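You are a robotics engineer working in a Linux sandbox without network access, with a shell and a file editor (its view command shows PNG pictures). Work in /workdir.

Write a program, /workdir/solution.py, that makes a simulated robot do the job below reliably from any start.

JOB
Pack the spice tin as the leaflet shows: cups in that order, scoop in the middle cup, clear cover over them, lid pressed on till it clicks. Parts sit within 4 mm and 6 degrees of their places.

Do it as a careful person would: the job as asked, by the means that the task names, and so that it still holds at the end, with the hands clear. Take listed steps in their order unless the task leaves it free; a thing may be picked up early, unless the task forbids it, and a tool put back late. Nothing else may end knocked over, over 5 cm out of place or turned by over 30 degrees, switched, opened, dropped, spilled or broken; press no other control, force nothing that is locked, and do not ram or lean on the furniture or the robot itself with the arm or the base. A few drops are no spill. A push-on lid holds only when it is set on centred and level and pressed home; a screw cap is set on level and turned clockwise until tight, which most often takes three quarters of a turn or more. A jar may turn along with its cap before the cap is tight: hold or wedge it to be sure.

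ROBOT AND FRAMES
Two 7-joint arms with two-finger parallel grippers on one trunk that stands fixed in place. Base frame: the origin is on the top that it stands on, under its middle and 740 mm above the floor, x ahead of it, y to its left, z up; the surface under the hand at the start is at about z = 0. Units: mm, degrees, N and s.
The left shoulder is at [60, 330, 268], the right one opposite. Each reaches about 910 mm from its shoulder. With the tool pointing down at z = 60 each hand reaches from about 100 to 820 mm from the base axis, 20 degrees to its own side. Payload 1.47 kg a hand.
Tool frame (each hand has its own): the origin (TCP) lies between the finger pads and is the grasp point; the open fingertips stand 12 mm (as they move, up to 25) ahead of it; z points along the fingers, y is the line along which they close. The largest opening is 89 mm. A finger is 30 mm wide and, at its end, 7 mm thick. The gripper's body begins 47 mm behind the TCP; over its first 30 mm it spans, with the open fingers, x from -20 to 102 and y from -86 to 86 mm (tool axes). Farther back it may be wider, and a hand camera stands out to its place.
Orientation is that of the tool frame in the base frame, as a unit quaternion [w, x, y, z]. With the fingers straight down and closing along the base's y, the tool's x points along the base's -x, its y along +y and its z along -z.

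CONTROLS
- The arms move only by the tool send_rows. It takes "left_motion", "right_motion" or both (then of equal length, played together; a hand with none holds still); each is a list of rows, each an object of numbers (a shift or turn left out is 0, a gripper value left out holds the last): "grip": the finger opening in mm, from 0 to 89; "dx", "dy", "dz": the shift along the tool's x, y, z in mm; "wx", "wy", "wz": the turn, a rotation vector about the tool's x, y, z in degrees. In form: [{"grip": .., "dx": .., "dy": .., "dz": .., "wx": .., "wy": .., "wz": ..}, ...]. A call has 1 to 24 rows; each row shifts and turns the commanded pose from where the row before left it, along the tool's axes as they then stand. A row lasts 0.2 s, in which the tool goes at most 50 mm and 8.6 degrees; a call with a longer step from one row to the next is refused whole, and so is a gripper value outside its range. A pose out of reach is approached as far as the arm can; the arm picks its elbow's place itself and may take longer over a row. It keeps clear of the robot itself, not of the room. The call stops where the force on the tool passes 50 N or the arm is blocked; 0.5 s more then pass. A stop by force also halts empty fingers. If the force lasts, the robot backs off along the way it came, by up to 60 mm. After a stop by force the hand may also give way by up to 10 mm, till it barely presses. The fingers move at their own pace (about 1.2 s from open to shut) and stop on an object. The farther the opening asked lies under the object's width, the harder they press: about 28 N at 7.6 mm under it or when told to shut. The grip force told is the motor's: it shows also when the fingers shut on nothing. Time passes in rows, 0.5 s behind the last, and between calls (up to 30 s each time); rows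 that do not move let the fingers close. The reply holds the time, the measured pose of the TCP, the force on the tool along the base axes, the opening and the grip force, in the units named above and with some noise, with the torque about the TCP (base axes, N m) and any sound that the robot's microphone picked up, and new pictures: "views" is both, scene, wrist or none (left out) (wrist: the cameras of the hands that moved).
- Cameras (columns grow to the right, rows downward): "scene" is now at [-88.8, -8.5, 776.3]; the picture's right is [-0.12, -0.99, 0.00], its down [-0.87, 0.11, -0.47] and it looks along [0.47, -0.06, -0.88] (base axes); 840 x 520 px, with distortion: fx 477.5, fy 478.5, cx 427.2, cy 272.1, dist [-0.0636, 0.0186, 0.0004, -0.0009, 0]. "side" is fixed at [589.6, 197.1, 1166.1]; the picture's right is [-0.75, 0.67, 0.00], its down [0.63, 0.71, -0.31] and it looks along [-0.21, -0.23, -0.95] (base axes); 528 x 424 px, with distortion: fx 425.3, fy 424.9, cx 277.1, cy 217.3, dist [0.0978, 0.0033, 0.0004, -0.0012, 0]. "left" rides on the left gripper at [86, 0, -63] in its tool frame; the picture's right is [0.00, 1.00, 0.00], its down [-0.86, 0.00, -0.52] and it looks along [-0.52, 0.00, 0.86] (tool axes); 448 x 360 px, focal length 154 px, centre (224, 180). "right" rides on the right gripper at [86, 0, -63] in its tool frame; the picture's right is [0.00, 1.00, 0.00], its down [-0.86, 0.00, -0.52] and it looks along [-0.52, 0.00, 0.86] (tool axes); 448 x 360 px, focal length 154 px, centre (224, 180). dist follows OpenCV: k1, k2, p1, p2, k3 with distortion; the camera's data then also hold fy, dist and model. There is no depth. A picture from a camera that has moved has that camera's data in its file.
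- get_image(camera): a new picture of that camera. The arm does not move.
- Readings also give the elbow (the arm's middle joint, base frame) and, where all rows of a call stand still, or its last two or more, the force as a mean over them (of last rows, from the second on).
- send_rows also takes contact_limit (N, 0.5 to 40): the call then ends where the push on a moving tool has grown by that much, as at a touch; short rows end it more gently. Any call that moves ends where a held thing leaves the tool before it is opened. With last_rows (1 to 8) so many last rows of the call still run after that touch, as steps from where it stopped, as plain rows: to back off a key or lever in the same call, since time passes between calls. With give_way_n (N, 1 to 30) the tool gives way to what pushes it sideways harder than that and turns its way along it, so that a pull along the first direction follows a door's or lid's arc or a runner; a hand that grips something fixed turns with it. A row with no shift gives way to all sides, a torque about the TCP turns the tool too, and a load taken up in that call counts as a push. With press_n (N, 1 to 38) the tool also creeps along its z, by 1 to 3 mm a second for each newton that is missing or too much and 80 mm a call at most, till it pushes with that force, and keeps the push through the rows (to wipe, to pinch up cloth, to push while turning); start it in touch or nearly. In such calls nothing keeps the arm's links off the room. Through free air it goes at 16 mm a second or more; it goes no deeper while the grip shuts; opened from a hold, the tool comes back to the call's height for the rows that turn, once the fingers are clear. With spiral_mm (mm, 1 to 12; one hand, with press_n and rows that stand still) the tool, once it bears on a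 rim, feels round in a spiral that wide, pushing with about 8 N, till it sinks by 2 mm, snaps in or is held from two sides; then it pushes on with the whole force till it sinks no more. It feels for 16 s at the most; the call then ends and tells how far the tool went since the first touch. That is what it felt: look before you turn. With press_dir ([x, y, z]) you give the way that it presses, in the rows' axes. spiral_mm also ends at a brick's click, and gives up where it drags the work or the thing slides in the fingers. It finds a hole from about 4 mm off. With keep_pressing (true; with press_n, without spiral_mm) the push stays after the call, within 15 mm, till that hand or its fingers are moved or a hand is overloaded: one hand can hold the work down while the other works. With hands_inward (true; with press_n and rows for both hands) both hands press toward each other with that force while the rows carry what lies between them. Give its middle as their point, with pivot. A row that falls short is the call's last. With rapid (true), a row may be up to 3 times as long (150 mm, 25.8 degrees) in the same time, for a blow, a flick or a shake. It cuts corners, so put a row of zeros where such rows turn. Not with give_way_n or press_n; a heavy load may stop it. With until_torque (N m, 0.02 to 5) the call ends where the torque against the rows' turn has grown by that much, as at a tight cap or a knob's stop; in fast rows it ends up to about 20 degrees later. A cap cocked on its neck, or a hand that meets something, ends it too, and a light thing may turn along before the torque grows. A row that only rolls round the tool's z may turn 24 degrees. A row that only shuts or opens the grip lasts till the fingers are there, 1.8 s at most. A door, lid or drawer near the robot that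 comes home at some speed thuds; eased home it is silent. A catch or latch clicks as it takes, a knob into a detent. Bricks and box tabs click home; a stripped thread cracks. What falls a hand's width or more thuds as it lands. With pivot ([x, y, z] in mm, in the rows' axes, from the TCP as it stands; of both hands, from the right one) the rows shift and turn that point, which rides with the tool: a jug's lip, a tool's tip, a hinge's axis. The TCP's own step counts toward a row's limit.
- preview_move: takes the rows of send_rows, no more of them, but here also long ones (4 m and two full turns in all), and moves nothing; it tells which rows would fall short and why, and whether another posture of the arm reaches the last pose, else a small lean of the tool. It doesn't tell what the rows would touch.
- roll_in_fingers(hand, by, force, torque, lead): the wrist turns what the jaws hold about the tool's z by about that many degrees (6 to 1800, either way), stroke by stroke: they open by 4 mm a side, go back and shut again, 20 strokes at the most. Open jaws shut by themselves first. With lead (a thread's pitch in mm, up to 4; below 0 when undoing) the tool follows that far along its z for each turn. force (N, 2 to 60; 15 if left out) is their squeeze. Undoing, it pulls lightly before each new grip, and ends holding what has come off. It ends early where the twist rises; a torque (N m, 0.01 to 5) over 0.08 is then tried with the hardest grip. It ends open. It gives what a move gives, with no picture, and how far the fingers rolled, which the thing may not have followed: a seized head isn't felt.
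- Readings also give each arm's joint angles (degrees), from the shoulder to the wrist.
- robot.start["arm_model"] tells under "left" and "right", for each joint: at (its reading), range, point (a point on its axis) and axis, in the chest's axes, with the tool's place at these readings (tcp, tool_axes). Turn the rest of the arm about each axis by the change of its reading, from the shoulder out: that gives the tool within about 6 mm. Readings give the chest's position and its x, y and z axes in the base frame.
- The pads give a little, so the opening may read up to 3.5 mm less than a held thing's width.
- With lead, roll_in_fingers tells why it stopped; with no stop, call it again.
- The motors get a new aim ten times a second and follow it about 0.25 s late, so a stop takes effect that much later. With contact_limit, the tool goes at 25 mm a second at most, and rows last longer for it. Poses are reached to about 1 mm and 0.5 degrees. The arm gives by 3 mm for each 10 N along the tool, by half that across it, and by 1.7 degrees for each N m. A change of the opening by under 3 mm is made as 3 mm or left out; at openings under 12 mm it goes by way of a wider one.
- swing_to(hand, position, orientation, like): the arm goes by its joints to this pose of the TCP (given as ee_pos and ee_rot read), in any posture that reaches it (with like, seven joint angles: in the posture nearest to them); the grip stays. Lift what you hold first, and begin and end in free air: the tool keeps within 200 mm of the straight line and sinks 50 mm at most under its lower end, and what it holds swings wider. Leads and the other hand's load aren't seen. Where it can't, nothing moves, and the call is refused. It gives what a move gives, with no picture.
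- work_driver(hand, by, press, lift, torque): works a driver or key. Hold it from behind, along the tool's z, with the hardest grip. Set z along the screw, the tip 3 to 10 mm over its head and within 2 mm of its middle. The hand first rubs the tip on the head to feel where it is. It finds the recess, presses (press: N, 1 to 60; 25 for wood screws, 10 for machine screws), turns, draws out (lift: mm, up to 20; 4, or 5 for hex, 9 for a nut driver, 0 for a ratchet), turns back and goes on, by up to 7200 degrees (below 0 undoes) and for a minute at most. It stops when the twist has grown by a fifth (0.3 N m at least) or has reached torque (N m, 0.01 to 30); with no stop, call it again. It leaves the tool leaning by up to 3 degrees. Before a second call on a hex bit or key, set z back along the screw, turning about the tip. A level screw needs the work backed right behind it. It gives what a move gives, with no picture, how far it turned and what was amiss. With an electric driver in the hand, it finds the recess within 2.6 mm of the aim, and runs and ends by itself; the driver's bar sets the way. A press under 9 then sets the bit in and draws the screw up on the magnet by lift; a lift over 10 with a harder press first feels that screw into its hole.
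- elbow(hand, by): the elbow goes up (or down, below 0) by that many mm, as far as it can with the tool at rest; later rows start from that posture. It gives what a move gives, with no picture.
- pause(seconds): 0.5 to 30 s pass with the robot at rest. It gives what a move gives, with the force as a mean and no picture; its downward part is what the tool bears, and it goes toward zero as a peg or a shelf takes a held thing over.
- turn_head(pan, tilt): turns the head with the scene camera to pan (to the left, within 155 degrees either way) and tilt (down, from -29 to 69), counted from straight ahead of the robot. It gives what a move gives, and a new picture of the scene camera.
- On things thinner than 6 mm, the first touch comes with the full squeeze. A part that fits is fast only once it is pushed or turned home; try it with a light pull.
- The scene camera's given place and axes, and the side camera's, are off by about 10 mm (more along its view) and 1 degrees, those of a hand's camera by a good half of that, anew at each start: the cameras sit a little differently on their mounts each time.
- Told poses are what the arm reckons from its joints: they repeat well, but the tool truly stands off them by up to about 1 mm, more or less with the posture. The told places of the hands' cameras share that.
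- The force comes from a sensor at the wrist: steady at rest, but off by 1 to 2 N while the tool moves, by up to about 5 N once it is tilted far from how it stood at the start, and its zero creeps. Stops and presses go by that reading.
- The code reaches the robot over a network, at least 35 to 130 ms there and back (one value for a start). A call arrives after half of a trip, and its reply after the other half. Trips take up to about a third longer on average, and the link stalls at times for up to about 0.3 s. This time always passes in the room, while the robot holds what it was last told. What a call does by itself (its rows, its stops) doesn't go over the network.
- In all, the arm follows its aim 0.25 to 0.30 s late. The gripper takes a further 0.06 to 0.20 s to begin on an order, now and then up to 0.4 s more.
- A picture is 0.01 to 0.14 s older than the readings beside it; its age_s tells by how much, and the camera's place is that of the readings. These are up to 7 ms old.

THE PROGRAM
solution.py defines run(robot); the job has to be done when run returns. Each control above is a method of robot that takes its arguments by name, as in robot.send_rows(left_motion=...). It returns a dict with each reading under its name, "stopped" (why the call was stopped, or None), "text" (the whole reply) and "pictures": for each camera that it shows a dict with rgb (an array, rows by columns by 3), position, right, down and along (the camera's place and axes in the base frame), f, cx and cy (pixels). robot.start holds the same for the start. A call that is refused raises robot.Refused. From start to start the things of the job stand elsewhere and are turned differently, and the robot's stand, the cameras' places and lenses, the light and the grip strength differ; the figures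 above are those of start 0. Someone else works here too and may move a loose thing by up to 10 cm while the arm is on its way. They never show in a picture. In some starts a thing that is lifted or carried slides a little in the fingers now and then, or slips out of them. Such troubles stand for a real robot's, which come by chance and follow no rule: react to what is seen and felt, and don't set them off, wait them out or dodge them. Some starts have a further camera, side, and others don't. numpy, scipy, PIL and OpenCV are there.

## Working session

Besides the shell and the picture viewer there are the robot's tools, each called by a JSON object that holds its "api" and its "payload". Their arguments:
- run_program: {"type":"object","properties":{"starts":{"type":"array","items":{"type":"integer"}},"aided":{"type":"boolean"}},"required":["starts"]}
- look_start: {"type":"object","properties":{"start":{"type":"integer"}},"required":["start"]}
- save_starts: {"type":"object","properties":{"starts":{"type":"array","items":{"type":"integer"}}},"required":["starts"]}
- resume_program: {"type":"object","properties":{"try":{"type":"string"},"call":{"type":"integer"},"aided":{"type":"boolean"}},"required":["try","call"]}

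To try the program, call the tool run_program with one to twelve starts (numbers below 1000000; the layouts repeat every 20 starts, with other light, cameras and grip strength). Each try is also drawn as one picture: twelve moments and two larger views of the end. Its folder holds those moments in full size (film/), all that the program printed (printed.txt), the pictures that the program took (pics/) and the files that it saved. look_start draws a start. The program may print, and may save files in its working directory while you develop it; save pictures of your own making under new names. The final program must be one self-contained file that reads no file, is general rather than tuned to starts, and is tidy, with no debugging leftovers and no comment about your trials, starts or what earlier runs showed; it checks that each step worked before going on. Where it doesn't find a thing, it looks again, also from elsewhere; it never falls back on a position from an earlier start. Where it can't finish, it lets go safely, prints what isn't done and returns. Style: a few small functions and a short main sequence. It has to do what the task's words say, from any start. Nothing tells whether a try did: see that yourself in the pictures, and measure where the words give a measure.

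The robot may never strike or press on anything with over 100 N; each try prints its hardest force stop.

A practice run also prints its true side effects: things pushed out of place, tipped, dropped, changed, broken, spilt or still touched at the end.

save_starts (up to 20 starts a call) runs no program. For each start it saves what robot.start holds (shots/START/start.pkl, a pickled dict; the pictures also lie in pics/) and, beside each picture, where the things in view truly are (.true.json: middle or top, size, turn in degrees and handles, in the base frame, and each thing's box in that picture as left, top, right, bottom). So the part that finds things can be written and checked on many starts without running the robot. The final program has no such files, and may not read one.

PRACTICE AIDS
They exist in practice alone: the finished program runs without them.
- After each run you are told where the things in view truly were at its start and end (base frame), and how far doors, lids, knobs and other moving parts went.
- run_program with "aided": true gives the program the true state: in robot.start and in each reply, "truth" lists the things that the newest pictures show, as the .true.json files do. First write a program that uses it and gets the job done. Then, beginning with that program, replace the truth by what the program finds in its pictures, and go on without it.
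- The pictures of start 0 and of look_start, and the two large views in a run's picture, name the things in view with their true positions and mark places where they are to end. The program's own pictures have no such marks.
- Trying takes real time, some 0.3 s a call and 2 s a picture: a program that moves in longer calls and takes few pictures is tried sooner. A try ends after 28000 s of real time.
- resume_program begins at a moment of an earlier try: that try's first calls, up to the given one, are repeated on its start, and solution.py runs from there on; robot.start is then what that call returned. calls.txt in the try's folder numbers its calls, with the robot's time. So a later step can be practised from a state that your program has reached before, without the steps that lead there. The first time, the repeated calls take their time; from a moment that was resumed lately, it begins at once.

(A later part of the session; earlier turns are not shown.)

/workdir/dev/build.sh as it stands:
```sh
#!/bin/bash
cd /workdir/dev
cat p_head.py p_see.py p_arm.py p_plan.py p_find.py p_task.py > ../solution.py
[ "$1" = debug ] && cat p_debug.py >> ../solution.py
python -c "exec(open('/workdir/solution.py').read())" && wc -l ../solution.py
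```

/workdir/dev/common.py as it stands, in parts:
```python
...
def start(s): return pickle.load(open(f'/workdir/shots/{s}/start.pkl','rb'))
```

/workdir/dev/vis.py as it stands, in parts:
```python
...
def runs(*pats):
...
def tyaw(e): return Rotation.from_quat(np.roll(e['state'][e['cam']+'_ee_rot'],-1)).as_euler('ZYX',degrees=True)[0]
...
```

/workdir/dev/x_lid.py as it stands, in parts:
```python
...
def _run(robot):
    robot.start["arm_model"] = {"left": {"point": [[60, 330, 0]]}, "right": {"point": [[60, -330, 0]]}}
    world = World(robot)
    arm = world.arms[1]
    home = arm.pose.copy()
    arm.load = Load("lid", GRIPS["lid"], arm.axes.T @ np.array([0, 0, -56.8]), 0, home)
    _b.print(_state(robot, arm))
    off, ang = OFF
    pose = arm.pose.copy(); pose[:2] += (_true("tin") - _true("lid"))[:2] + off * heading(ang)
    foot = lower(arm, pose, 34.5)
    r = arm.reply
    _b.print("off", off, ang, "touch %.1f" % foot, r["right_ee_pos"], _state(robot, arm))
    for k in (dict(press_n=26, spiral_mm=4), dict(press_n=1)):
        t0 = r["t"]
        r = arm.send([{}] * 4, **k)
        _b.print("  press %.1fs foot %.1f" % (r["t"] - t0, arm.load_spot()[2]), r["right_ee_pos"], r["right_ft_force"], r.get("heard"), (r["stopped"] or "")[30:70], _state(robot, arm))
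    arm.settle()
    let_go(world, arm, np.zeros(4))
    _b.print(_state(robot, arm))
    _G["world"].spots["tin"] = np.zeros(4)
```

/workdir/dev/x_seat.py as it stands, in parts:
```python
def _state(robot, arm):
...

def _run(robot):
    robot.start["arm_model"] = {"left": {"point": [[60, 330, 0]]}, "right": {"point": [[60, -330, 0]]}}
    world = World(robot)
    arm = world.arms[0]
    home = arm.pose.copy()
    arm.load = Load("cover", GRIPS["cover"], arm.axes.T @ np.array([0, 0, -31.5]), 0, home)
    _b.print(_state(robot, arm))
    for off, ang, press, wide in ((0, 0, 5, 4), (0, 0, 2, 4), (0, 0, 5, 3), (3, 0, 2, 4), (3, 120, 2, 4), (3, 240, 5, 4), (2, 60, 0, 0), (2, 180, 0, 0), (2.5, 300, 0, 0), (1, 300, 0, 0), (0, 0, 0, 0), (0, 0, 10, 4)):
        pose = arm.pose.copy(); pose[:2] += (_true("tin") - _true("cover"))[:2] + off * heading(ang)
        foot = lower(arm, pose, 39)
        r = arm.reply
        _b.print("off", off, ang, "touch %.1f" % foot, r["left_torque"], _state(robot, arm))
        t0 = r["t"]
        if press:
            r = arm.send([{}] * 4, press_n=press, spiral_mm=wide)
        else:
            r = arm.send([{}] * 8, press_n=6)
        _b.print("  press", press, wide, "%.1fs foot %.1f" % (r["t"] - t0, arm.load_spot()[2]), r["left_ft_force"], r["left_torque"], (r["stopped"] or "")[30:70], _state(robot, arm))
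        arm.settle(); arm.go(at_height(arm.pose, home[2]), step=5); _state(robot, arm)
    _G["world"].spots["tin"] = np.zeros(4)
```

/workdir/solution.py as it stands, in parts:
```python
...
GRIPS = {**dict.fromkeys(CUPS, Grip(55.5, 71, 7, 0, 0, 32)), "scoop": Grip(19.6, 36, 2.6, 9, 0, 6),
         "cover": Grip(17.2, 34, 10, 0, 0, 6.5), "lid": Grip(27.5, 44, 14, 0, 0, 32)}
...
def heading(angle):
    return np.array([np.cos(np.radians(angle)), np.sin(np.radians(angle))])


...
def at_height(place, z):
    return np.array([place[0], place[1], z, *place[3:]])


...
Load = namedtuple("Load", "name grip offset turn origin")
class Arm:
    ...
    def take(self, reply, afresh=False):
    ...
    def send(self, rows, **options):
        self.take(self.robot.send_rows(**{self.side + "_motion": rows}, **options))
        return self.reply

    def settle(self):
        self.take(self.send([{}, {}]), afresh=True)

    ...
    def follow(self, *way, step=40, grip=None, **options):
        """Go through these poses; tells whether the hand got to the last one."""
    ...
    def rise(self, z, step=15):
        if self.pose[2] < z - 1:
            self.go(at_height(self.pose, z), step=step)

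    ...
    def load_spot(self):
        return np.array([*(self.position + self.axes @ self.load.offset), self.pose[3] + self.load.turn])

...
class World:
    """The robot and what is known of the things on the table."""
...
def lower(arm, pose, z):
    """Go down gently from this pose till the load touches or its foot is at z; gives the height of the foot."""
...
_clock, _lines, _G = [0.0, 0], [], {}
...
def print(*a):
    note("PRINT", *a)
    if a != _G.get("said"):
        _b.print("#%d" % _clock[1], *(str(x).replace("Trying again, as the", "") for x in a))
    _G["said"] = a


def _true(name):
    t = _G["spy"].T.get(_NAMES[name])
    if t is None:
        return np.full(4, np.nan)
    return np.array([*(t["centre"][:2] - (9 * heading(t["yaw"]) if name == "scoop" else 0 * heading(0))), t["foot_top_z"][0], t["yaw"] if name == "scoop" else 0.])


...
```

{"api": "resume_program", "payload": {"try": "022_start40", "call": 410, "aided": true}}

```text
start 40: the program ran to its end; ended at 514 s after 3 calls; force stops 0; side effects: none; picture: runs/024_start40/film.png
truly, at the start (base frame, mm): round spice tin middle [366.0, -75.0, 24.0], turned -102.0 degrees; turmeric cup middle [183.0, -229.0, 20.0], turned -16.0 degrees; chilli powder cup middle [129.0, -114.0, 20.0], turned -146.0 degrees; mustard seed cup middle [171.0, -409.0, 20.0], turned 69.0 degrees; urad dal cup middle [343.0, 134.0, 20.0], turned 117.0 degrees; cumin seed cup middle [322.0, -301.0, 20.0], turned -79.0 degrees; fennel seed cup middle [154.0, 257.0, 20.0], turned 45.0 degrees; red lentil cup middle [432.0, 103.0, 20.0], turned -178.0 degrees; brass spice scoop middle [555.0, -297.0, 6.0], turned -157.0 degrees; clear inner cover middle [483.0, 371.0, 8.0], turned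 -44.0 degrees; spice tin lid middle [432.0, -475.0, 24.0], turned -20.0 degrees; leaflet middle [623.0, -42.0, 133.0], turned -81.0 degrees
truly, at the end (base frame, mm): round spice tin middle [365.0, -74.0, 24.0], turned -102.0 degrees; turmeric cup middle [366.0, -75.0, 24.0], turned -13.0 degrees; chilli powder cup middle [423.0, -75.0, 24.0], turned -147.0 degrees; mustard seed cup middle [395.0, -25.0, 24.0], turned -43.0 degrees; urad dal cup middle [337.0, -23.0, 24.0], turned 121.0 degrees; cumin seed cup middle [308.0, -74.0, 24.0], turned -78.0 degrees; fennel seed cup middle [336.0, -124.0, 24.0], turned 50.0 degrees; red lentil cup middle [394.0, -125.0, 24.0], turned -177.0 degrees; brass spice scoop middle [366.0, -72.0, 36.0], turned -93.0 degrees; clear inner cover middle [365.0, -74.0, 52.0], turned -43.0 degrees; spice tin lid middle [366.0, -74.0, 64.0], turned -19.0 degrees; leaflet middle [623.0, -42.0, 133.0], turned -81.0 degrees
tin [365. -74.] le+0-1 fe-0-0 cu+0-0 ur+1+1 mu+1-1 ch+0-1 tu+1-1 co+0+0 z44-60 li+1+0 z40-87
#3 Traceback (most recent call last):
  File "solution.py", line 1042, in run
    _run(spy)
    ~~~~^^^^^
  File "solution.py", line 1075, in _run
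    foot = lower(arm, pose, 34.5)
  File "solution.py", line 1004, in new
    r = old(*a, **k)
  File "solution.py", line 794, in lower
    arm.check_load()
    ~~~~~~~~~~~~~~^^
  File "solution.py", line 344, in check_load
    raise Trouble(f"the {self.load.name} has left the fingers")
<run_path>.Trouble: the lid has left the fingers

END t 514 cpu 0.5
```

{"api": "resume_program", "payload": {"try": "022_start41", "call": 332, "aided": true}}

```text
start 41: the program ran to its end; ended at 461 s after 13 calls; force stops 0; side effects: none; picture: runs/025_start41/film.png
truly, at the start (base frame, mm): round spice tin middle [374.0, 82.0, 24.0], turned -78.0 degrees; turmeric cup middle [249.0, -82.0, 20.0], turned -117.0 degrees; chilli powder cup middle [312.0, 287.0, 20.0], turned -72.0 degrees; mustard seed cup middle [212.0, 90.0, 20.0], turned 42.0 degrees; urad dal cup middle [470.0, 318.0, 20.0], turned 80.0 degrees; cumin seed cup middle [412.0, -80.0, 20.0], turned 163.0 degrees; fennel seed cup middle [119.0, 184.0, 20.0], turned 42.0 degrees; red lentil cup middle [205.0, 364.0, 20.0], turned -72.0 degrees; brass spice scoop middle [269.0, -170.0, 6.0], turned 148.0 degrees; clear inner cover middle [408.0, 606.0, 8.0], turned -21.0 degrees; spice tin lid middle [497.0, -353.0, 24.0], turned -130.0 degrees; leaflet middle [645.0, 98.0, 133.0], turned -89.0 degrees
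truly, at the end (base frame, mm): round spice tin middle [371.0, 71.0, 24.0], turned -78.0 degrees; turmeric cup middle [372.0, 71.0, 24.0], turned -115.0 degrees; chilli powder cup middle [429.0, 71.0, 24.0], turned -131.0 degrees; mustard seed cup middle [400.0, 121.0, 24.0], turned 40.0 degrees; urad dal cup middle [342.0, 122.0, 24.0], turned 79.0 degrees; cumin seed cup middle [313.0, 72.0, 24.0], turned 161.0 degrees; fennel seed cup middle [341.0, 21.0, 24.0], turned 41.0 degrees; red lentil cup middle [399.0, 22.0, 24.0], turned -73.0 degrees; brass spice scoop middle [371.0, 72.0, 36.0], turned -89.0 degrees; clear inner cover middle [370.0, 72.0, 52.0], turned -20.0 degrees; spice tin lid middle [370.0, 71.0, 64.0], turned -130.0 degrees; leaflet middle [645.0, 98.0, 133.0], turned -89.0 degrees
tin [373.  82.] le-1+1 fe-1-0 cu-0-0 ur-1+1 mu+0+0 ch+0+1 tu+1+0 co-2+0 z44-60 li-4+2 z72-119
off 0 0 touch 40.3 [373.6, 82.9, 97.1] tin [373.  82.] le-1+1 fe-1-0 cu-0-0 ur-1+1 mu+0+0 ch+0+1 tu+1+0 co-2+0 z44-60 li+0+0 z40-88
  press 15.8s foot 38.7 [372.0, 73.3, 95.5] [4.4, 8.6, 4.2] None  tin [372.  74.] le-1+1 fe-1-1 cu+0-0 ur-0+1 mu+0+0 ch+2+0 tu+1+0 co-1+1 z44-60 li+0-1 z40-87
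  press 1.5s foot 38.8 [370.6, 71.0, 95.6] [2.7, 5.6, 0.2] None  tin [371.  71.] le-1+1 fe-1-0 cu-0+1 ur-0+1 mu+0+0 ch+0+0 tu+1+1 co-1+1 z44-60 li-1-1 z40-87
#13 Traceback (most recent call last):
  File "solution.py", line 1042, in run
    _run(spy)
    ~~~~^^^^^
  File "solution.py", line 1083, in _run
    let_go(world, arm, np.zeros(4))
    ~~~~~~^^^^^^^^^^^^^^^^^^^^^^^^^
  File "solution.py", line 804, in let_go
    arm.rise(max(arm.pose[2] + 25, 110), step=10)
    ~~~~~~~~^^^^^^^^^^^^^^^^^^^^^^^^^^^^^^^^^^^^^
  File "solution.py", line 322, in rise
    self.go(at_height(self.pose, z), step=step)
    ~~~~~~~^^^^^^^^^^^^^^^^^^^^^^^^^^^^^^^^^^^^
  File "solution.py", line 318, in go
    raise Trouble(f"the {self.side} hand did not get through")
<run_path>.Trouble: the right hand did not get through

END t 461 cpu 0.9
```

```bash
cd /workdir; head -20 runs/025_start41/notes.txt | cut -c1-330; grep follow runs/023_start40/notes.txt | tail -4 | cut -c1-200
```

```text
 437.7 #3   follow right [374.5  82.8  91.3 -59.9   0.3] FAILED miss [-0.9  0.1  5.8] 28.1
 437.7 #3 lower lid 34.5 40.3 [-2.1, -0.1, -1.8] [-0.05, 0.16, 0.0]
 453.5 #5 TRUTH moved round spice tin [373.0, 82.0, 24.0] [372.0, 74.0, 24.0] -78.0 -78.0
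 453.5 #5 press {'press_n': 26, 'spiral_mm': 4} [372.0, 73.3, 95.5] [4.4, 8.6, 4.2] 27.6 None ['the right tool went since the first touch: [-1.7, -9.7, -1.3]']
 455.0 #7 TRUTH moved round spice tin [372.0, 74.0, 24.0] [371.0, 71.0, 24.0] -78.0 -78.0
 455.0 #7 press {'press_n': 1} [370.6, 71.0, 95.6] [2.7, 5.6, 0.2] 27.6 None []
 457.8 #10   grip 41.6 41.5
 461.3 #13   follow right [370.5  71.1 120.7 -59.6   0.3] FAILED miss [-0.5 -4.  -2.9] 41.5
 461.3 #13 PRINT Traceback (most recent call last):
  File "solution.py", line 1042, in run
    _run(spy)
    ~~~~^^^^^
  File "solution.py", line 1083, in _run
    let_go(world, arm, np.zeros(4))
    ~~~~~~^^^^^^^^^^^^^^^^^^^^^^^^^
  File "solution.py", line 804, in let_go
    arm.rise(max(arm.pose[2] + 25, 110), step=10)
    ~~~~~~~~^^^^^^^^^^^^^^^^^^^^^^^^^^^^^^^^^^^^^
  File "solution.py", line 322, in rise
    self.go(at_height(self.pose, z), step=step)
 537.4 #51   follow left [364.1 -71.   70.5  68.6   1.3] FAILED miss [-0.4 -0.5  4.1] 17.2
 542.5 #56   follow left [364.5 -71.6  88.9  68.7   1.4]  miss [-1.1  0.9 -2.6] 17.2
 546.1 #59   follow left [362.5 -73.6  70.5  68.7   1.4] FAILED miss [ 0.7 -0.2  3.9] 17.2
 552.0 #65   follow left [363.6 -74.4  88.9  68.7   1.4] FAILED miss [-0.8  0.5 -4.3] 17.2
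```

```bash
cd /workdir/dev; grep -E "#(29[5-9]|30[0-3]) " ../runs/022_start41/notes.txt | cut -c1-150;  sed -n '298,304p' ../runs/022_start41/calls.txt; python - <<'E'
s=open('x_seat.py').read()
s=s[:s.index('def _run')]+'''def wiggle(arm, radius, press):
    way = np.vstack([[0, 0], radius * heading(np.arange(23) * 32.7).T, [0, 0]])
    return arm.send([{"dx": float(x), "dy": float(y)} for x, y in np.diff(way, axis=0)], press_n=press)


def _run(robot):
    robot.start["arm_model"] = {"left": {"point": [[60, 330, 0]]}, "right": {"point": [[60, -330, 0]]}}
    world = World(robot)
    arm = world.arms[0]
    home = arm.pose.copy(); home[4] = 0
    arm.load = Load("cover", GRIPS["cover"], arm.axes.T @ np.array([0, 0, -31.5]), 0, home)
    _b.print(_state(robot, arm))
    for off, ang, press, wide in ((0, 0, 3, 2.5), (0, 0, 3, 2.5), (2, 0, 3, 2.5), (2.5, 100, 3, 2.5), (3, 200, 3, 2.5), (3, 300, 3, 2.5), (3.5, 60, 3, 2.5), (3.5, 240, 3, 2.5), (3, 150, 3, 2.5), (3, 330, 3, 2.5)):
        pose = home.copy(); pose[:2] = arm.position[:2] + (_true("tin") - _true("cover"))[:2] + off * heading(ang)
        foot = lower(arm, pose, 39)
        r = arm.reply
        _b.print("off", off, ang, "touch %.1f" % foot, _state(robot, arm).split("co")[1])
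        r = wiggle(arm, wide, press)
        _b.print("  foot %.1f" % (arm.load_spot()[2]), r["left_ft_force"], (r["stopped"] or "")[30:70], _state(robot, arm))
        arm.settle(); arm.follow(at_height(arm.pose, home[2]), step=5);  arm.follow(np.array([*arm.position[:2], *home[2:]]), step=5); _state(robot, arm)
    _G["world"].spots["tin"] = np.zeros(4)
'''
open('x_seat.py','w').write(s)
E
./build.sh debug; cat x_seat.py >> ../solution.py
```

```text
 377.7 #295   grip 5.2 17.3
 379.3 #296   follow left [408.  606.6  89.5  75.    0. ]  miss [ 0.4 -0.1 -0.5] 17.3
 384.2 #298   follow left [374.6  83.8  89.5  75.    0. ]  miss [-2.3  0.3  0.6] 17.3
 384.2 #299   tin tin (array([0.7, 1.3, 0. , 0. ]), array([ 0.1, -0.6,  0. ,  0. ])) 0
 385.3 #300   follow left [374.8  83.8  89.5  75.    0. ]  miss [ 0.8  0.4 -0.2] 17.3
 385.3 #301   tin tin (array([0.9, 0.8, 0. , 0. ]), array([ 0.1, -0.4,  0. ,  0. ])) 0
 388.8 #303   follow left [376.2  80.6  70.6  75.    0. ] FAILED miss [-0.1 -0.   8.7] 17.3
 388.8 #303 lower cover 39 47.7 [0.0, -0.3, -1.1] [0.04, 0.0, 0.0]
298 384.2 s send_rows
299 384.3 s get_image
300 385.3 s send_rows
301 385.4 s get_image
302 387.7 s send_rows
303 388.8 s send_rows
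304 400.4 s send_rows
1051 ../solution.py
```

{"api": "resume_program", "payload": {"try": "022_start41", "call": 301, "aided": true}}

```text
start 41: the program ran to its end; ended at 515 s after 92 calls; force stops 0; side effects: dabba cover is still touched; picture: runs/026_start41/film.png
truly, at the start (base frame, mm): round spice tin middle [374.0, 82.0, 24.0], turned -78.0 degrees; turmeric cup middle [249.0, -82.0, 20.0], turned -117.0 degrees; chilli powder cup middle [312.0, 287.0, 20.0], turned -72.0 degrees; mustard seed cup middle [212.0, 90.0, 20.0], turned 42.0 degrees; urad dal cup middle [470.0, 318.0, 20.0], turned 80.0 degrees; cumin seed cup middle [412.0, -80.0, 20.0], turned 163.0 degrees; fennel seed cup middle [119.0, 184.0, 20.0], turned 42.0 degrees; red lentil cup middle [205.0, 364.0, 20.0], turned -72.0 degrees; brass spice scoop middle [269.0, -170.0, 6.0], turned 148.0 degrees; clear inner cover middle [408.0, 606.0, 8.0], turned -21.0 degrees; spice tin lid middle [497.0, -353.0, 24.0], turned -130.0 degrees; leaflet middle [645.0, 98.0, 133.0], turned -89.0 degrees
truly, at the end (base frame, mm): round spice tin middle [372.0, 79.0, 24.0], turned -79.0 degrees; turmeric cup middle [373.0, 79.0, 24.0], turned -117.0 degrees; chilli powder cup middle [431.0, 78.0, 24.0], turned -132.0 degrees; mustard seed cup middle [402.0, 129.0, 24.0], turned 39.0 degrees; urad dal cup middle [344.0, 131.0, 24.0], turned 78.0 degrees; cumin seed cup middle [314.0, 80.0, 24.0], turned 160.0 degrees; fennel seed cup middle [341.0, 29.0, 24.0], turned 40.0 degrees; red lentil cup middle [399.0, 29.0, 24.0], turned -74.0 degrees; brass spice scoop middle [373.0, 79.0, 36.0], turned -91.0 degrees; clear inner cover middle [374.0, 77.0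, 68.0], turned -10.0 degrees; spice tin lid middle [497.0, -353.0, 24.0], turned -130.0 degrees; leaflet middle [645.0, 98.0, 133.0], turned -89.0 degrees
tin [374.  82.] le-1+1 fe-1-1 cu-0-0 ur-1+1 mu-1+0 ch+0+1 tu+0+0 co+1+1 z57-75
off 0 0 touch 44.0 +0+1 z44-60
  foot 43.8 [-0.3, 1.1, 3.4]  tin [374.  82.] le-1+1 fe-1-1 cu-0-0 ur-1+1 mu-1+0 ch+0+1 tu+1+0 co+0+1 z44-60
off 0 0 touch 43.9 +0+0 z44-60
  foot 43.8 [0.0, 1.1, 2.6]  tin [374.  82.] le-1+1 fe-1-1 cu-0-0 ur-1+1 mu-1+0 ch+0+1 tu+1+0 co+0+0 z44-60
off 2 0 touch 47.6 +2+0 t1 z46-66
  foot 43.5 [-3.1, 0.8, 4.0]  tin [374.  82.] le-1+1 fe-1-1 cu-0-0 ur-1+1 mu+0+0 ch+0+0 tu+1+0 co+1+1 z44-60
off 2.5 100 touch 45.3 +0+1 z46-62
  foot 43.3 [-0.3, -0.8, 3.0]  tin [374.  82.] le-1+1 fe-1-1 cu-0-0 ur-1+1 mu+0+0 ch+0+0 tu+1+0 co-1+1 z44-60
off 3 200 touch 45.9 -3-2 t1 z44-65
  foot 43.3 [-1.0, 0.8, 3.4]  tin [373.  81.] le-1+1 fe-2-0 cu-0+1 ur-0+1 mu+0+0 ch+0+0 tu+1+0 co-2+0 z44-60
off 3 300 touch 46.6 +2-3 t1 z45-66
  foot 43.0 [-0.4, 2.4, 1.0]  tin [373.  80.] le-1+1 fe-1-0 cu-0+1 ur-0+2 mu+1+0 ch+0+0 tu+1+1 co+1-1 z44-60
off 3.5 60 touch 45.3 +2+3 t2 z43-66
  foot 42.6 [-2.3, -1.2, 3.9]  tin [373.  81.] le-1-0 fe-1-0 cu+0+1 ur+1+1 mu+1+0 ch+2-1 tu+1+0 co+1+1 z44-60
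off 3.5 240 touch 45.3 -2-3 t2 z43-66
  foot 42.6 [-0.5, 1.8, 4.8]  tin [373.  79.] le-2-0 fe-2-0 cu-0+1 ur-0+2 mu+1+0 ch+0-1 tu+1+0 co-1-1 z44-60
off 3 150 touch 44.6 -2+0 z45-63
  foot 42.5 [0.4, 1.7, 4.7]  tin [372.  79.] le-2-0 fe-2-0 cu-0+2 ur+1+2 mu+1+0 ch+0-1 tu+1+0 co-1+1 z44-60
off 3 330 touch 45.4 +3-2 t1 z44-66
  foot 42.3 [-3.6, 2.4, 4.5]  tin [372.  79.] le-2-0 fe-2-0 cu-0+2 ur+1+2 mu+1+0 ch+2-1 tu+1+0 co+1-1 z44-60
#92 BAD len 1.8, fen 2.3, cum 1.1, ura 2.3, mus 1.3, chi 1.8, tur 1.0, sco 1.2 -1deg, cov 2.8 z+15, lid 449.7 z-40 turn 0
END t 514 cpu 1.4
```

```bash
cd /workdir; head -8 runs/026_start41/printed.txt | cut -c1-220
```

```text
tin [374.  82.] le-1+1 fe-1-1 cu-0-0 ur-1+1 mu-1+0 ch+0+1 tu+0+0 co+1+1 z57-75
off 0 0 touch 44.0 +0+1 z44-60
  foot 43.8 [-0.3, 1.1, 3.4]  tin [374.  82.] le-1+1 fe-1-1 cu-0-0 ur-1+1 mu-1+0 ch+0+1 tu+1+0 co+0+1 z44-60
off 0 0 touch 43.9 +0+0 z44-60
  foot 43.8 [0.0, 1.1, 2.6]  tin [374.  82.] le-1+1 fe-1-1 cu-0-0 ur-1+1 mu-1+0 ch+0+1 tu+1+0 co+0+0 z44-60
off 2 0 touch 47.6 +2+0 t1 z46-66
  foot 43.5 [-3.1, 0.8, 4.0]  tin [374.  82.] le-1+1 fe-1-1 cu-0-0 ur-1+1 mu+0+0 ch+0+0 tu+1+0 co+1+1 z44-60
off 2.5 100 touch 45.3 +0+1 z46-62
```

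```bash
cd /workdir/dev; python - <<'E'
s=open('x_lid.py').read()
a=s.index("    for k in (dict"); b=s.index("    arm.settle()\n    let_go")
s=s[:a]+'''    way = np.vstack([[0, 0], 2.5 * heading(np.arange(23) * 32.7).T, [0, 0]])
    for rows, k in (([{"dx": float(x), "dy": float(y)} for x, y in np.diff(way, axis=0)], dict(press_n=3)), ([{}] * 12, dict(press_n=24, **GIVE)), ([{}] * 8, dict(press_n=1, **GIVE))):
        t0 = r["t"]
        r = arm.send(rows, **k)
        _b.print("  press %.1fs foot %.1f" % (r["t"] - t0, arm.load_spot()[2]), r["right_ee_pos"], r["right_ft_force"], r.get("heard"), (r["stopped"] or "")[30:70], _state(robot, arm))
'''+s[b:]
open('x_lid.py','w').write(s)
E
./build.sh debug; cat x_lid.py >> ../solution.py; echo "OFF=(3,50); GIVE={}" >> ../solution.py
```

```text
1051 ../solution.py
```

{"api": "resume_program", "payload": {"try": "022_start41", "call": 332, "aided": true}}

```text
start 41: the program ran to its end; ended at 453 s after 16 calls; force stops 0; side effects: none; picture: runs/027_start41/film.png
truly, at the start (base frame, mm): round spice tin middle [374.0, 82.0, 24.0], turned -78.0 degrees; turmeric cup middle [249.0, -82.0, 20.0], turned -117.0 degrees; chilli powder cup middle [312.0, 287.0, 20.0], turned -72.0 degrees; mustard seed cup middle [212.0, 90.0, 20.0], turned 42.0 degrees; urad dal cup middle [470.0, 318.0, 20.0], turned 80.0 degrees; cumin seed cup middle [412.0, -80.0, 20.0], turned 163.0 degrees; fennel seed cup middle [119.0, 184.0, 20.0], turned 42.0 degrees; red lentil cup middle [205.0, 364.0, 20.0], turned -72.0 degrees; brass spice scoop middle [269.0, -170.0, 6.0], turned 148.0 degrees; clear inner cover middle [408.0, 606.0, 8.0], turned -21.0 degrees; spice tin lid middle [497.0, -353.0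, 24.0], turned -130.0 degrees; leaflet middle [645.0, 98.0, 133.0], turned -89.0 degrees
truly, at the end (base frame, mm): round spice tin middle [375.0, 84.0, 24.0], turned -78.0 degrees; turmeric cup middle [376.0, 84.0, 24.0], turned -115.0 degrees; chilli powder cup middle [433.0, 85.0, 24.0], turned -131.0 degrees; mustard seed cup middle [404.0, 134.0, 24.0], turned 41.0 degrees; urad dal cup middle [346.0, 135.0, 24.0], turned 79.0 degrees; cumin seed cup middle [317.0, 84.0, 24.0], turned 161.0 degrees; fennel seed cup middle [345.0, 33.0, 24.0], turned 42.0 degrees; red lentil cup middle [404.0, 35.0, 24.0], turned -72.0 degrees; brass spice scoop middle [375.0, 84.0, 36.0], turned -89.0 degrees; clear inner cover middle [373.0, 84.0, 52.0], turned -20.0 degrees; spice tin lid middle [375.0, 84.0, 63.0], turned -131.0 degrees; leaflet middle [645.0, 98.0, 133.0], turned -89.0 degrees
tin [373.  82.] le-1+1 fe-1-0 cu-0-0 ur-1+1 mu+0+0 ch+0+1 tu+1+0 co-2+0 z44-60 li-4+2 z72-119
off 3 50 touch 47.8 [376.1, 85.1, 104.6] tin [373.  82.] le-1+1 fe-1-0 cu-0-0 ur-1+1 mu+0+0 ch+0+1 tu+1+0 co-2+0 z44-60 li+3+2 z48-96
  press 5.6s foot 40.3 [375.5, 84.7, 97.1] [-2.3, -1.1, 0.5] None  tin [374.  84.] le+0+1 fe-0-1 cu+0-0 ur-0+1 mu+1+0 ch+2+0 tu+2+0 co-1+0 z44-60 li+1+0 t1 z39-89
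  press 3.1s foot 35.8 [375.3, 86.1, 92.6] [-8.5, -9.4, 21.6] None  tin [375.  84.] le-1+1 fe-1-1 cu-0-0 ur-1+1 mu+0+0 ch+0+1 tu+1+0 co-2+0 z44-60 li+0+0 t1 z39-88
  press 2.4s foot 34.8 [374.8, 85.6, 91.6] [-1.6, 1.7, -2.1] snap  tin [375.  84.] le+0+1 fe-1-1 cu-0-0 ur-0+1 mu+0+0 ch+0+1 tu+1+0 co-2+0 z44-60 li+0+0 z39-86
tin [375.  84.] le+0+1 fe-1-1 cu-0-0 ur-0+1 mu+0+0 ch+0+1 tu+1+0 co-2+0 z44-60 li+0+0 z39-86
#16 GOOD len 0.8, fen 1.7, cum 0.5, ura 1.2, mus 0.3, chi 1.1, tur 1.0, sco 0.2 +1deg, cov 2.0, lid 0.0 turn 0
END t 453 cpu 0.6
```

```bash
cd /workdir/dev; python logs.py 022_start53 | cut -c1-900; python logs.py 022_start53 1.2 2 107,110,112,115
```

```text
[(0, 'start', 's'), (0, 'start', 'r'), (0, 'start', 'l'), (0, 'start', 's'), (7, 'survey', 's'), (8, 'search', 's'), (12, 'calibrate', 'l'), (15, 'calibrate', 'l'), (18, 'calibrate', 'l'), (21, 'calibrate', 'l'), (24, 'calibrate', 'l'), (31, 'calibrate', 'r'), (34, 'calibrate', 'r'), (37, 'calibrate', 'r'), (40, 'calibrate', 'r'), (43, 'calibrate', 'r'), (47, 'search', 's'), (50, 'find lentil', 'l'), (54, 'aim lentil', 'l'), (56, 'aim lentil', 'l'), (62, 'align lentil', 'l'), (70, 'find lentil', 'l'), (73, 'find fennel', 'l'), (77, 'aim fennel', 'l'), (79, 'aim fennel', 'l'), (89, 'find fennel', 'l'), (93, 'aim fennel', 'l'), (95, 'aim fennel', 'l'), (107, 'find fennel', 'l'), (111, 'search fennel', 's'), (112, 'search fennel', 'l'), (113, 'search fennel', 'r'), (116, 'search fennel', 'l'), (119, 'search fennel', 'l'), (122, 'search fennel', 'l'), (127, 'search fennel', 'r'), (130, 'sear
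```

```bash
cd /workdir/dev; python logs.py 022_start53 1.3 2 107,119,122,127
```

```text
(no output)
```

View /workdir/view/a.png

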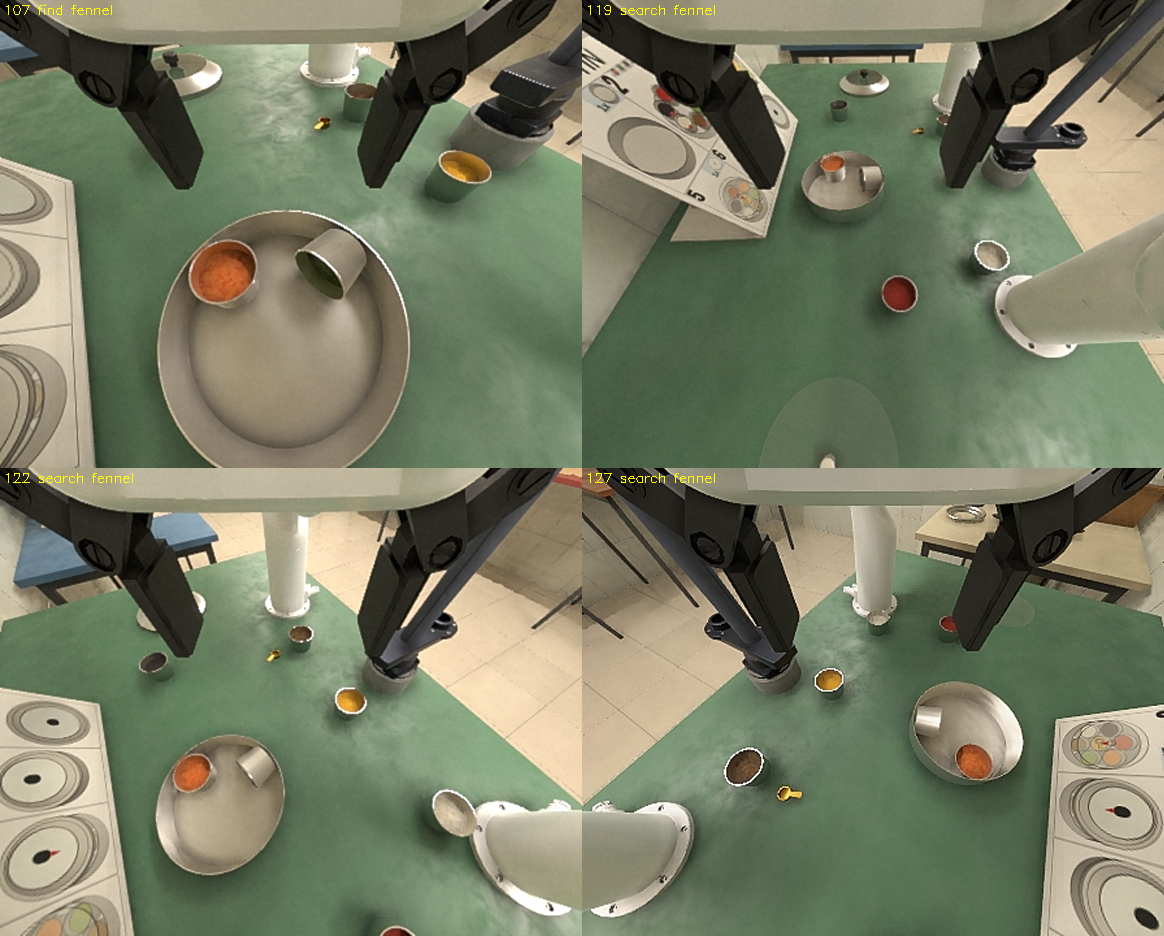

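```bash
cd /workdir/runs; f() { sed 's/array//g; s/  */ /g; s/the commanded pose is now the measured one//' $1/notes.txt | awk -v a=$2 -v b=$3 '{n=substr($2,2)+0; if(n>=a&&n<=b)print}' | cut -c1-165; }; cat 022_start59/printed.txt; f 022_start59 47 125; echo; f 022_start46 47 60
```

```text
#93  lentil does not come over its place.
#162  lentil does not go in.
#220  lentil has been moved.
#596 GOOD len 2.2, fen 2.2, cum 0.5, ura 2.3, mus 1.2, chi 2.5, tur 2.0, sco 3.0 -3deg, cov 1.4, lid 0.0 turn 0
END t 738 cpu 21.6
 66.5 #51 follow left [300. 560. 292.3 90. 0. ] miss [ 0.4 -1.1 -0.2] 88.9
 69.9 #54 follow left [330. 300. 292.3 90. 0. ] miss [0.1 0.2 1.2] 88.9
 73.3 #57 follow left [280. 60. 292.3 60. 0. ] miss [ 0.1 -0.1 -0.6] 88.9
 78.2 #60 follow left [250. 620. 380. 90. 0.] miss [ 0.3 1. -0.9] 88.9
 82.5 #62 follow right [280. -60. 292.3 -60. 0. ] miss [-0.5 0.4 0.1] 88.9
 85.9 #65 follow right [ 330. -300. 292.3 -60. 0. ] miss [-0.1 -0.6 -0. ] 88.9
 89.3 #68 follow right [ 300. -560. 292.3 -60. 0. ] miss [-0.7 0.2 1.9] 88.9
 89.3 #69 SEARCH {'lentil': 1, 'fennel': 2, 'cumin': 14, 'urad': 5, 'mustard': 21, 'chilli': 4, 'turmeric': 11, 'scoop': 17, 'cover': 1, 'lid': 3}
 92.2 #71 follow right [ 250. -620. 380. -90. 0.] miss [-0.1 -0.5 -0.4] 88.9
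 95.2 #73 follow left [410. 360. 137.3 90. 0. ] miss [ 0.4 -0.5 0.1] 88.9
 95.2 #74 sight lentil True [410.7 360.4 0. 0. ] err [1.7 1.4 0. 0. ] tilt 0
 95.2 #75 PLAN lentil left 55.5 [410.7 360.4 53.7 120. 0. ] [361.8 148.2 111.7 120. 0. ] packs
 97.6 #77 follow left [410.7 360.4 113.7 120. 0. ] miss [0.2 0.4 0.2] 70.9
 97.6 #78 sight lentil True [409.9 360.6 0. 0. ] err [0.9 1.6 0. 0. ] tilt 0
 99.0 #79 follow left [409.9 360.6 78.7 120. 0. ] miss [-1. -0.2 0. ] 70.9
 99.0 #80 sight lentil True [409.7 360.9 0. 0. ] err [0.7 1.9 0. 0. ] tilt 0
 101.1 #81 follow left [409.7 360.9 53.7 120. 0. ] miss [ 0.6 1.1 -0.3] 70.9
 102.6 #82 grip 43.5 55.1
 104.2 #83 follow left [409.7 360.9 111.7 120. 0. ] miss [-0.4 -0.6 0.1] 55.1
 107.3 #85 follow left [361.8 148.2 111.7 120. 0. ] miss [-0.4 0.5 -1.2] 55.1
 107.3 #86 tin tin (([ 1.8, -0.6, 0. , 0. ]), ([ 2.7, -1.6, 0. , 0. ])) 0
 107.3 #86 held lentil (([-0.9, 1.6, 0.9, 0. ]), ([-0.7, -0.1, 0. , 0. ])) 1
 108.4 #87 follow left [364.8 146.7 111.7 120. 0. ] miss [ 0.5 -1.1 -0.4] 55.1
 108.4 #88 tin tin (([1.2, 0.5, 0. , 0. ]), ([-0.6, 1.1, 0. , 0. ])) 0
 108.4 #88 held lentil (([-1.3, 1.7, -0.3, 0. ]), ([-0.7, 0.9, 0. , 0. ])) 0
 109.5 #89 follow left [364.5 147.6 111.7 120. 0. ] miss [-0.1 0.2 0.6] 55.1
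 109.5 #90 tin tin (([ 1.5, -0.6, 0. , 0. ]), ([ 0.3, -1.1, 0. , 0. ])) 0
 109.5 #90 held lentil (([0.8, 2.7, 0.7, 0. ]), ([0.8, 1.4, 0. , 0. ])) 0
 110.7 #91 follow left [362.8 145.7 111.7 120. 0. ] miss [ 0.3 0.4 -0.8] 55.1
 110.7 #92 tin tin (([ 1.3, -0.2, 0. , 0. ]), ([-0.2, 0.4, 0. , 0. ])) 0
 110.7 #92 held lentil (([-0.6, 2.1, 0.3, 0. ]), ([-0.7, 0.4, 0. , 0. ])) 0
 111.8 #93 follow left [364.7 147. 111.7 120. 0. ] miss [ 0.2 -0.2 0.4] 55.1
 111.8 #93 PRINT Trying again, as the lentil does not come over its place.
 116.3 #96 follow left [409.7 360.9 112. 120. 0. ] miss [-0.6 -0.2 -0.6] 55.1
 124.2 #99 follow left [409.7 360.9 48.6 120. 0. ] FAILED miss [0. 0. 5.] 55.1
 124.2 #99 lower lentil -5 0.0 [-0.5, 0.3, 0.1] [-0.03, -0.04, 0.0]
 125.4 #100 grip 62.1 61.9
 128.4 #102 follow left [409.7 360.9 110. 120. 0.3] miss [-0.3 -0.2 0.3] 61.9
 130.5 #104 follow left [335.3 196.8 137.3 90. 0. ] miss [-1. 0. -0.5] 87.8
 130.5 #105 tin tin (([1.3, 0.9, 0. , 0. ]), ([0. , 1.1, 0. , 0. ])) 0
 131.4 #106 grip 97.8 87.8
 132.5 #107 follow left [335.3 196.8 137.3 90. 0. ] miss [ 0.3 -0.1 0.4] 87.8
 134.6 #109 follow left [409.9 360.1 137.3 90. 0. ] miss [-0.4 0.7 0.5] 87.8
 134.6 #110 sight lentil True [411.5 360.4 0. -0. ] err [1.5 1.4 0. 0. ] tilt 0
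 134.6 #111 PLAN lentil left 55.5 [411.5 360.4 53.7 120. 0. ] [364. 148.1 111.7 120. 0. ] packs
 136.9 #113 follow left [411.5 360.4 113.7 120. 0. ] miss [ 0.6 -0.5 0.1] 70.9
 136.9 #114 sight lentil True [410.9 360.5 0. -0. ] err [0.9 1.5 0. 0. ] tilt 0
 138.3 #115 follow left [410.9 360.5 78.7 120. 0. ] miss [-0.9 0.1 0. ] 70.9
 138.3 #116 sight lentil True [410.9 360.7 0. -0. ] err [0.9 1.7 0. 0. ] tilt 0
 140.5 #117 follow left [410.9 360.7 53.7 120. 0. ] miss [0.3 0.5 0.2] 70.9
 141.9 #118 grip 43.5 55.1
 143.5 #119 follow left [410.9 360.7 111.7 120. 0. ] miss [ 0.5 -0.1 -0.2] 55.1
 147.0 #121 follow left [364. 148.1 111.7 120. 0. ] miss [-0.3 -0.1 -1.2] 55.1
 147.0 #122 tin tin (([ 1.5, -0.3, 0. , 0. ]), ([ 0.2, -1.2, 0. , 0. ])) 0
 147.0 #122 held lentil (([-0.7, 1.3, 0.5, 0. ]), ([-0.4, 0.6, 0. , 0. ])) 0
 148.2 #123 follow left [364.6 146.6 111.7 120. 0. ] miss [ 0.1 -0.2 0.7] 55.1
 148.2 #124 tin tin (([0.7, 0.5, 0. , 0. ]), ([-0.7, 0.8, 0. , 0. ])) 0
 148.2 #124 held lentil (([1.1, 2.4, 0.4, 0. ]), ([1. , 1.1, 0. , 0. ])) 1
 149.3 #125 follow left [362.1 146.7 111.7 120. 0. ] miss [-0.1 0.3 -0.4] 55.1

 62.7 #47 SEARCH {'lentil': 14, 'fennel': 14, 'cumin': 17, 'urad': 14, 'mustard': 15, 'chilli': 21, 'turmeric': 14, 'scoop': 15, 'cover': 16, 'lid': 23}
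 67.1 #49 follow left [253. 260.8 137.3 90. 0. ] miss [ 0.3 0.6 -1.7] 88.9
 67.1 #50 sight lentil True [162.7 279.6 0. 0. ] err [0.7 0.6 0. 0. ] tilt 0
 67.1 #51 PLAN lentil left 55.5 [164.4 279.6 55.3 0. 26. ] [261.7 220. 113.3 -0. 26. ] ASIDE
 71.3 #53 follow left [164.4 279.6 115.3 0. 26. ] miss [ 0.4 -0.1 0.4] 71.0
 71.3 #54 sight lentil True [161.9 277.9 0. 0. ] err [-0.1 -1.1 0. 0. ] tilt 0
 72.2 #55 SHORT rm can: row 1 (row 1: the arm would meet the robot's body; short by 3.0 mm and 0.0 degrees)
 73.2 #56 follow left [163.6 277.9 80.3 0. 26. ] FAILED miss [ 0.2 0.8 21.1] 71.0
 73.2 #56 PRINT Trying again, as the left hand did not get through.
 75.4 #58 grip 81.0 80.7
 76.6 #59 follow left [163.8 278.7 120. 0.1 25.9] miss [-0.2 0.2 0.2] 80.7
```

```bash
cd /workdir/runs; f() { sed 's/array//g; s/  */ /g; s/the commanded pose is now the measured one//' $1/notes.txt | awk -v a=$2 -v b=$3 '{n=substr($2,2)+0; if(n>=a&&n<=b)print}' | cut -c1-165; }; cat 022_start44/printed.txt 022_start52/printed.txt; grep -B12 -A3 "meet something" 022_start44/notes.txt | sed 's/array//g; s/  */ /g' | cut -c1-165;  grep -B9 -A8 "missed the scoop" 022_start52/notes.txt | sed 's/array//g; s/  */ /g' | cut -c1-165
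```

```text
#148  fingers meet something beside the urad.
#369 GOOD len 0.3, fen 1.4, cum 0.5, ura 1.1, mus 0.3, chi 2.1, tur 1.0, sco 1.0 +1deg, cov 1.0, lid 0.0 turn 0
END t 488 cpu 13.3
#106  fennel has left the fingers.
#282  fingers have missed the scoop.
#425 GOOD len 2.4, fen 0.8, cum 1.8, ura 0.8, mus 1.2, chi 2.1, tur 1.4, sco 1.2 +2deg, cov 1.0, lid 0.0 turn 0
END t 549 cpu 13.9
 175.9 #134 lower urad -5 -0.0 [-0.3, -0.3, 0.4] [0.07, -0.07, -0.03]
 176.9 #135 grip 62.1 62.1
 179.9 #137 follow left [260.8 220.1 110. 0.1 17.9] miss [-0.4 0. 0.6] 62.1
 181.6 #139 follow left [259.7 220.4 137.3 0.1 0. ] miss [ 0.4 -0. -0.6] 87.9
 181.6 #140 sight urad True [260.7 219.4 0. 0.1] err [ 0.7 -0.6 0. 0. ] tilt 0
 181.6 #141 PLAN urad left 55.5 [260.7 219.4 53.7 -59.9 0. ] [185.2 90. 111.7 -60. 0. ] packs
 184.8 #143 follow left [260.7 219.4 113.7 -59.9 0. ] miss [-0. 0.2 0.2] 70.8
 184.8 #144 sight urad True [260.2 218.7 0. 0.1] err [ 0.2 -1.3 0. 0. ] tilt 0
 186.1 #145 follow left [260.2 218.7 78.7 -59.9 0. ] miss [-0.2 -0. 0. ] 70.8
 186.1 #146 sight urad True [260. 218.6 0. 0.1] err [ 0. -1.4 0. 0. ] tilt 0
 187.5 #147 SHORT rm can: row 3 (row 3: the arm would meet the robot's body; short by 4.0 mm and 0.0 degrees)
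 188.5 #148 follow left [260. 218.6 53.7 -59.9 0. ] FAILED miss [ 0.1 0. 18.3] 70.8
 188.5 #148 PRINT Trying again, as the fingers meet something beside the urad.
 190.8 #150 grip 80.8 80.9
 192.6 #151 follow left [260.1 218.6 120. -60.1 -0.1] miss [0. 0. 0.3] 80.9
 194.7 #153 follow left [260. 218.6 137.3 -30.1 0. ] miss [ 0.2 0.1 -0.1] 87.9
 194.7 #154 sight urad True [260.3 219.1 0. 0.1] err [ 0.3 -0.9 0. 0. ] tilt 0
 194.7 #155 PLAN urad left 55.5 [260.3 219.1 53.7 -29.9 0. ] [185.2 90. 111.7 -60. 0. ] packs
 196.2 #157 follow left [260.3 219.1 113.7 -29.9 0. ] miss [0.5 0.1 0.2] 70.8
 196.2 #158 sight urad True [260. 219.1 0. 0.1] err [-0. -0.9 0. 0. ] tilt 0
 197.5 #159 follow left [260. 219.1 78.7 -29.9 0. ] miss [-0.9 -0.4 -0.1] 70.8
 197.5 #160 sight urad True [260.1 218.8 0. 0.1] err [ 0.1 -1.2 0. 0. ] tilt 0
 198.6 #161 SHORT rm can: row 2 (row 2: the arm would meet the robot's body; short by 4.0 mm and 0.0 degrees)
 199.7 #162 follow left [260.1 218.8 53.7 -29.9 0. ] FAILED miss [ 0.4 0.1 20.6] 70.8
 199.7 #162 PRINT Trying again, as the fingers meet something beside the urad.
 201.9 #164 grip 80.8 80.9
 203.7 #165 follow left [260.5 218.9 120. -30. -0.1] miss [-0.1 0.6 -0.7] 80.9
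 205.8 #167 follow left [260.1 218.8 137.3 -0. 0. ] miss [ 0. 0.4 -0. ] 87.9
 350.7 #273 sight scoop True [ 252.3 -282.4 0. 122.1] err [-0.3 -0.7 0. 1.1] tilt 0
 350.7 #274 PLAN scoop right 19.6 [ 245.1 -270.9 33.1 122.1 34. ] [ 270. -253.6 91.1 -90. 34. ] ASIDE
 359.6 #277 follow right [ 245.1 -270.9 110. 122.1 34. ] miss [-0.4 -0.3 0.1] 35.9
 359.6 #278 sight scoop True [ 251.5 -282.3 0. 121.5] err [-1.1 -0.6 0. 0.5] tilt 0
 361.0 #279 follow right [ 244.4 -270.8 75. 121.5 34. ] miss [-0.2 0.4 -0.5] 35.9
 361.0 #280 sight scoop True [ 252. -282.3 0. 122.7] err [-0.6 -0.6 0. 1.7] tilt 0
 363.8 #281 follow right [ 244.7 -270.8 33.1 122.7 34. ] miss [-0.7 0.3 -0.3] 35.9
 365.2 #282 TRUTH moved brass spice scoop [248.0, -274.0, 6.0] [249.0, -277.0, 5.0] 121.0 125.0
 365.2 #282 grip 7.6 9.1
 365.2 #282 PRINT Trying again, as the fingers have missed the scoop.
 367.5 #284 grip 19.1 18.8
 370.1 #285 follow right [ 244.5 -269.9 120. 122.7 33.8] miss [-0.2 -0.4 -0.3] 18.8
 372.2 #287 follow right [ 258.9 -280.5 137.3 122.7 0. ] miss [0.3 0.2 0.6] 87.6
 372.2 #288 sight scoop True [ 253.5 -286.4 0. 122.5] err [-0.6 -1. 0. -2.5] tilt 0
 372.2 #289 PLAN scoop right 19.6 [ 253.4 -284.4 31.6 92.5 18. ] [ 270. -238. 89.6 90. 18. ] ASIDE
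 374.6 #291 follow right [ 253.4 -284.4 110. 92.5 18. ] miss [ 0.3 0.5 -0.5] 61.6
 374.6 #292 sight scoop True [ 253.5 -286.4 0. 122.5] err [-0.6 -1.1 0. -2.5] tilt 0
 376.0 #293 follow right [ 253.4 -284.4 75. 92.5 18. ] miss [-0.5 0.1 0.6] 61.6
```

```bash
cd /workdir/dev; python - <<'E'
from vis import *
for b,L in runs('022_start44'):
    for e in L:
        if e['cam']=='left' and 45<e['call']<200:
            s=e['state']; print(e['call'],e['tag'],np.array(s['left_ee_pos']).round(0),round(tyaw(e)),np.array(s['left_joint angles']).round(0),np.array(s['left_elbow']).round(0))
E
```

```text
50 find lentil [369.  32. 135.] 75 [-45.  -6.  89. 134.   8.  47. 113.] [ 78. 273. 560.]
54 aim lentil [366.  21. 113.] -45 [-72.  -7. 117. 133.   9.  44.  -6.] [ 86. 258. 556.]
56 aim lentil [366.  19.  78.] -45 [-77. -15. 122. 135.  20.  39. -14.] [ 80. 221. 544.]
62 align lentil [244. -10. 112.] -60 [-60.  10. 121. 143. -12.  42.  11.] [111. 327. 561.]
71 find lentil [244. -10. 138.] -60 [-59.  16. 121. 142. -18.  48.  16.] [127. 354. 557.]
74 find fennel [329. 240. 137.] -60 [-103.   54.  122.  157.  -47.   68.   -4.] [ 55. 555. 463.]
78 aim fennel [328. 225. 113.] 60 [-120.   33.  139.  161.  -28.   49.  103.] [ 27. 455. 536.]
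80 aim fennel [327. 227.  79.] 60 [-120.   26.  136.  164.  -29.   39.  102.] [ 44. 431. 548.]
86 align fennel [187. -12. 111.] 60 [-82.  10. 151. 148.  -8.  41. 135.] [ 86. 333. 565.]
88 align fennel [185. -10. 112.] 60 [-82.  11. 151. 148.  -8.  42. 136.] [ 86. 336. 564.]
95 find fennel [186. -10. 137.] 46 [-77.  16. 147. 147. -12.  47. 124.] [ 96. 359. 562.]
98 find cumin [395. 116. 138.] 45 [-88.  12. 121. 139. -14.  48.  88.] [106. 361. 560.]
102 aim cumin [394. 116. 112.] 0 [-78.  10. 110. 141. -14.  43.  43.] [115. 350. 560.]
104 aim cumin [395. 116.  79.] 0 [-74.  -5. 107. 143.   7.  36.  27.] [ 98. 279. 559.]
110 align cumin [156.  41. 113.] 0 [-78.  25. 147. 159. -19.  45.  86.] [106. 408. 552.]
117 find cumin [157.  40. 137.] 0 [-79.  29. 150. 157. -18.  50.  86.] [105. 424. 547.]
120 find urad [239. 230. 138.] 0 [-113.   67.  140.  171.  -38.   74.   61.] [ -7. 578. 419.]
124 aim urad [201. 250. 115.] 0 [-111.   62.  128.  168.  -32.   80.   55.] [ 11. 572. 435.]
126 aim urad [200. 252.  79.] 0 [-97.  86. 106. 168. -56.  95.  72.] [ 76. 625. 301.]
140 find urad [260. 220. 137.] 0 [-80.  95. 120. 163. -62. 104.  84.] [155. 612. 268.]
144 aim urad [261. 220. 114.] -60 [-81.  99. 115. 165. -68. 104.  25.] [153. 612. 246.]
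146 aim urad [260. 219.  79.] -60 [-84.  99. 106. 168. -76. 102.  23.] [139. 615. 237.]
154 find urad [260. 219. 137.] -30 [-81.  92. 120. 163. -61. 101.  54.] [149. 614. 284.]
158 aim urad [261. 219. 114.] -30 [-83.  93. 115. 165. -66. 100.  53.] [142. 616. 273.]
160 aim urad [259. 219.  79.] -30 [-86.  96. 106. 168. -76.  99.  53.] [133. 618. 252.]
168 find urad [260. 219. 137.] 0 [-84.  90. 121. 163. -60.  98.  82.] [138. 616. 296.]
```

```bash
cd /workdir/dev; cat > x_elb.py <<'E'


def _run(robot):
    robot.start["arm_model"] = {"left": {"point": [[60, 330, 0]]}, "right": {"point": [[60, -330, 0]]}}
    world = World(robot)
    arm = world.arms[0]
    def show(tag):
        r = arm.reply
        _b.print(tag, r["t"], r["left_ee_pos"], r["left_joint angles"], r["left_elbow"], r["stopped"], r["text"][:150].replace("\n", " "))
    arm.settle(); show("start")
    for k in range(2):
        arm.take(robot.elbow(hand="left", by=300)); show("elbow")
    for z in (113, 78, 53.7):
        arm.follow(np.array([260, 219, z, -60, 0.])); show(z)
        if z == 113:
            arm.take(robot.elbow(hand="left", by=300)); show("elbow")
    arm.rise(120)
    world.spots["tin"] = np.zeros(4)
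E
./build.sh debug; cat x_elb.py >> ../solution.py
```

```text
1051 ../solution.py
```

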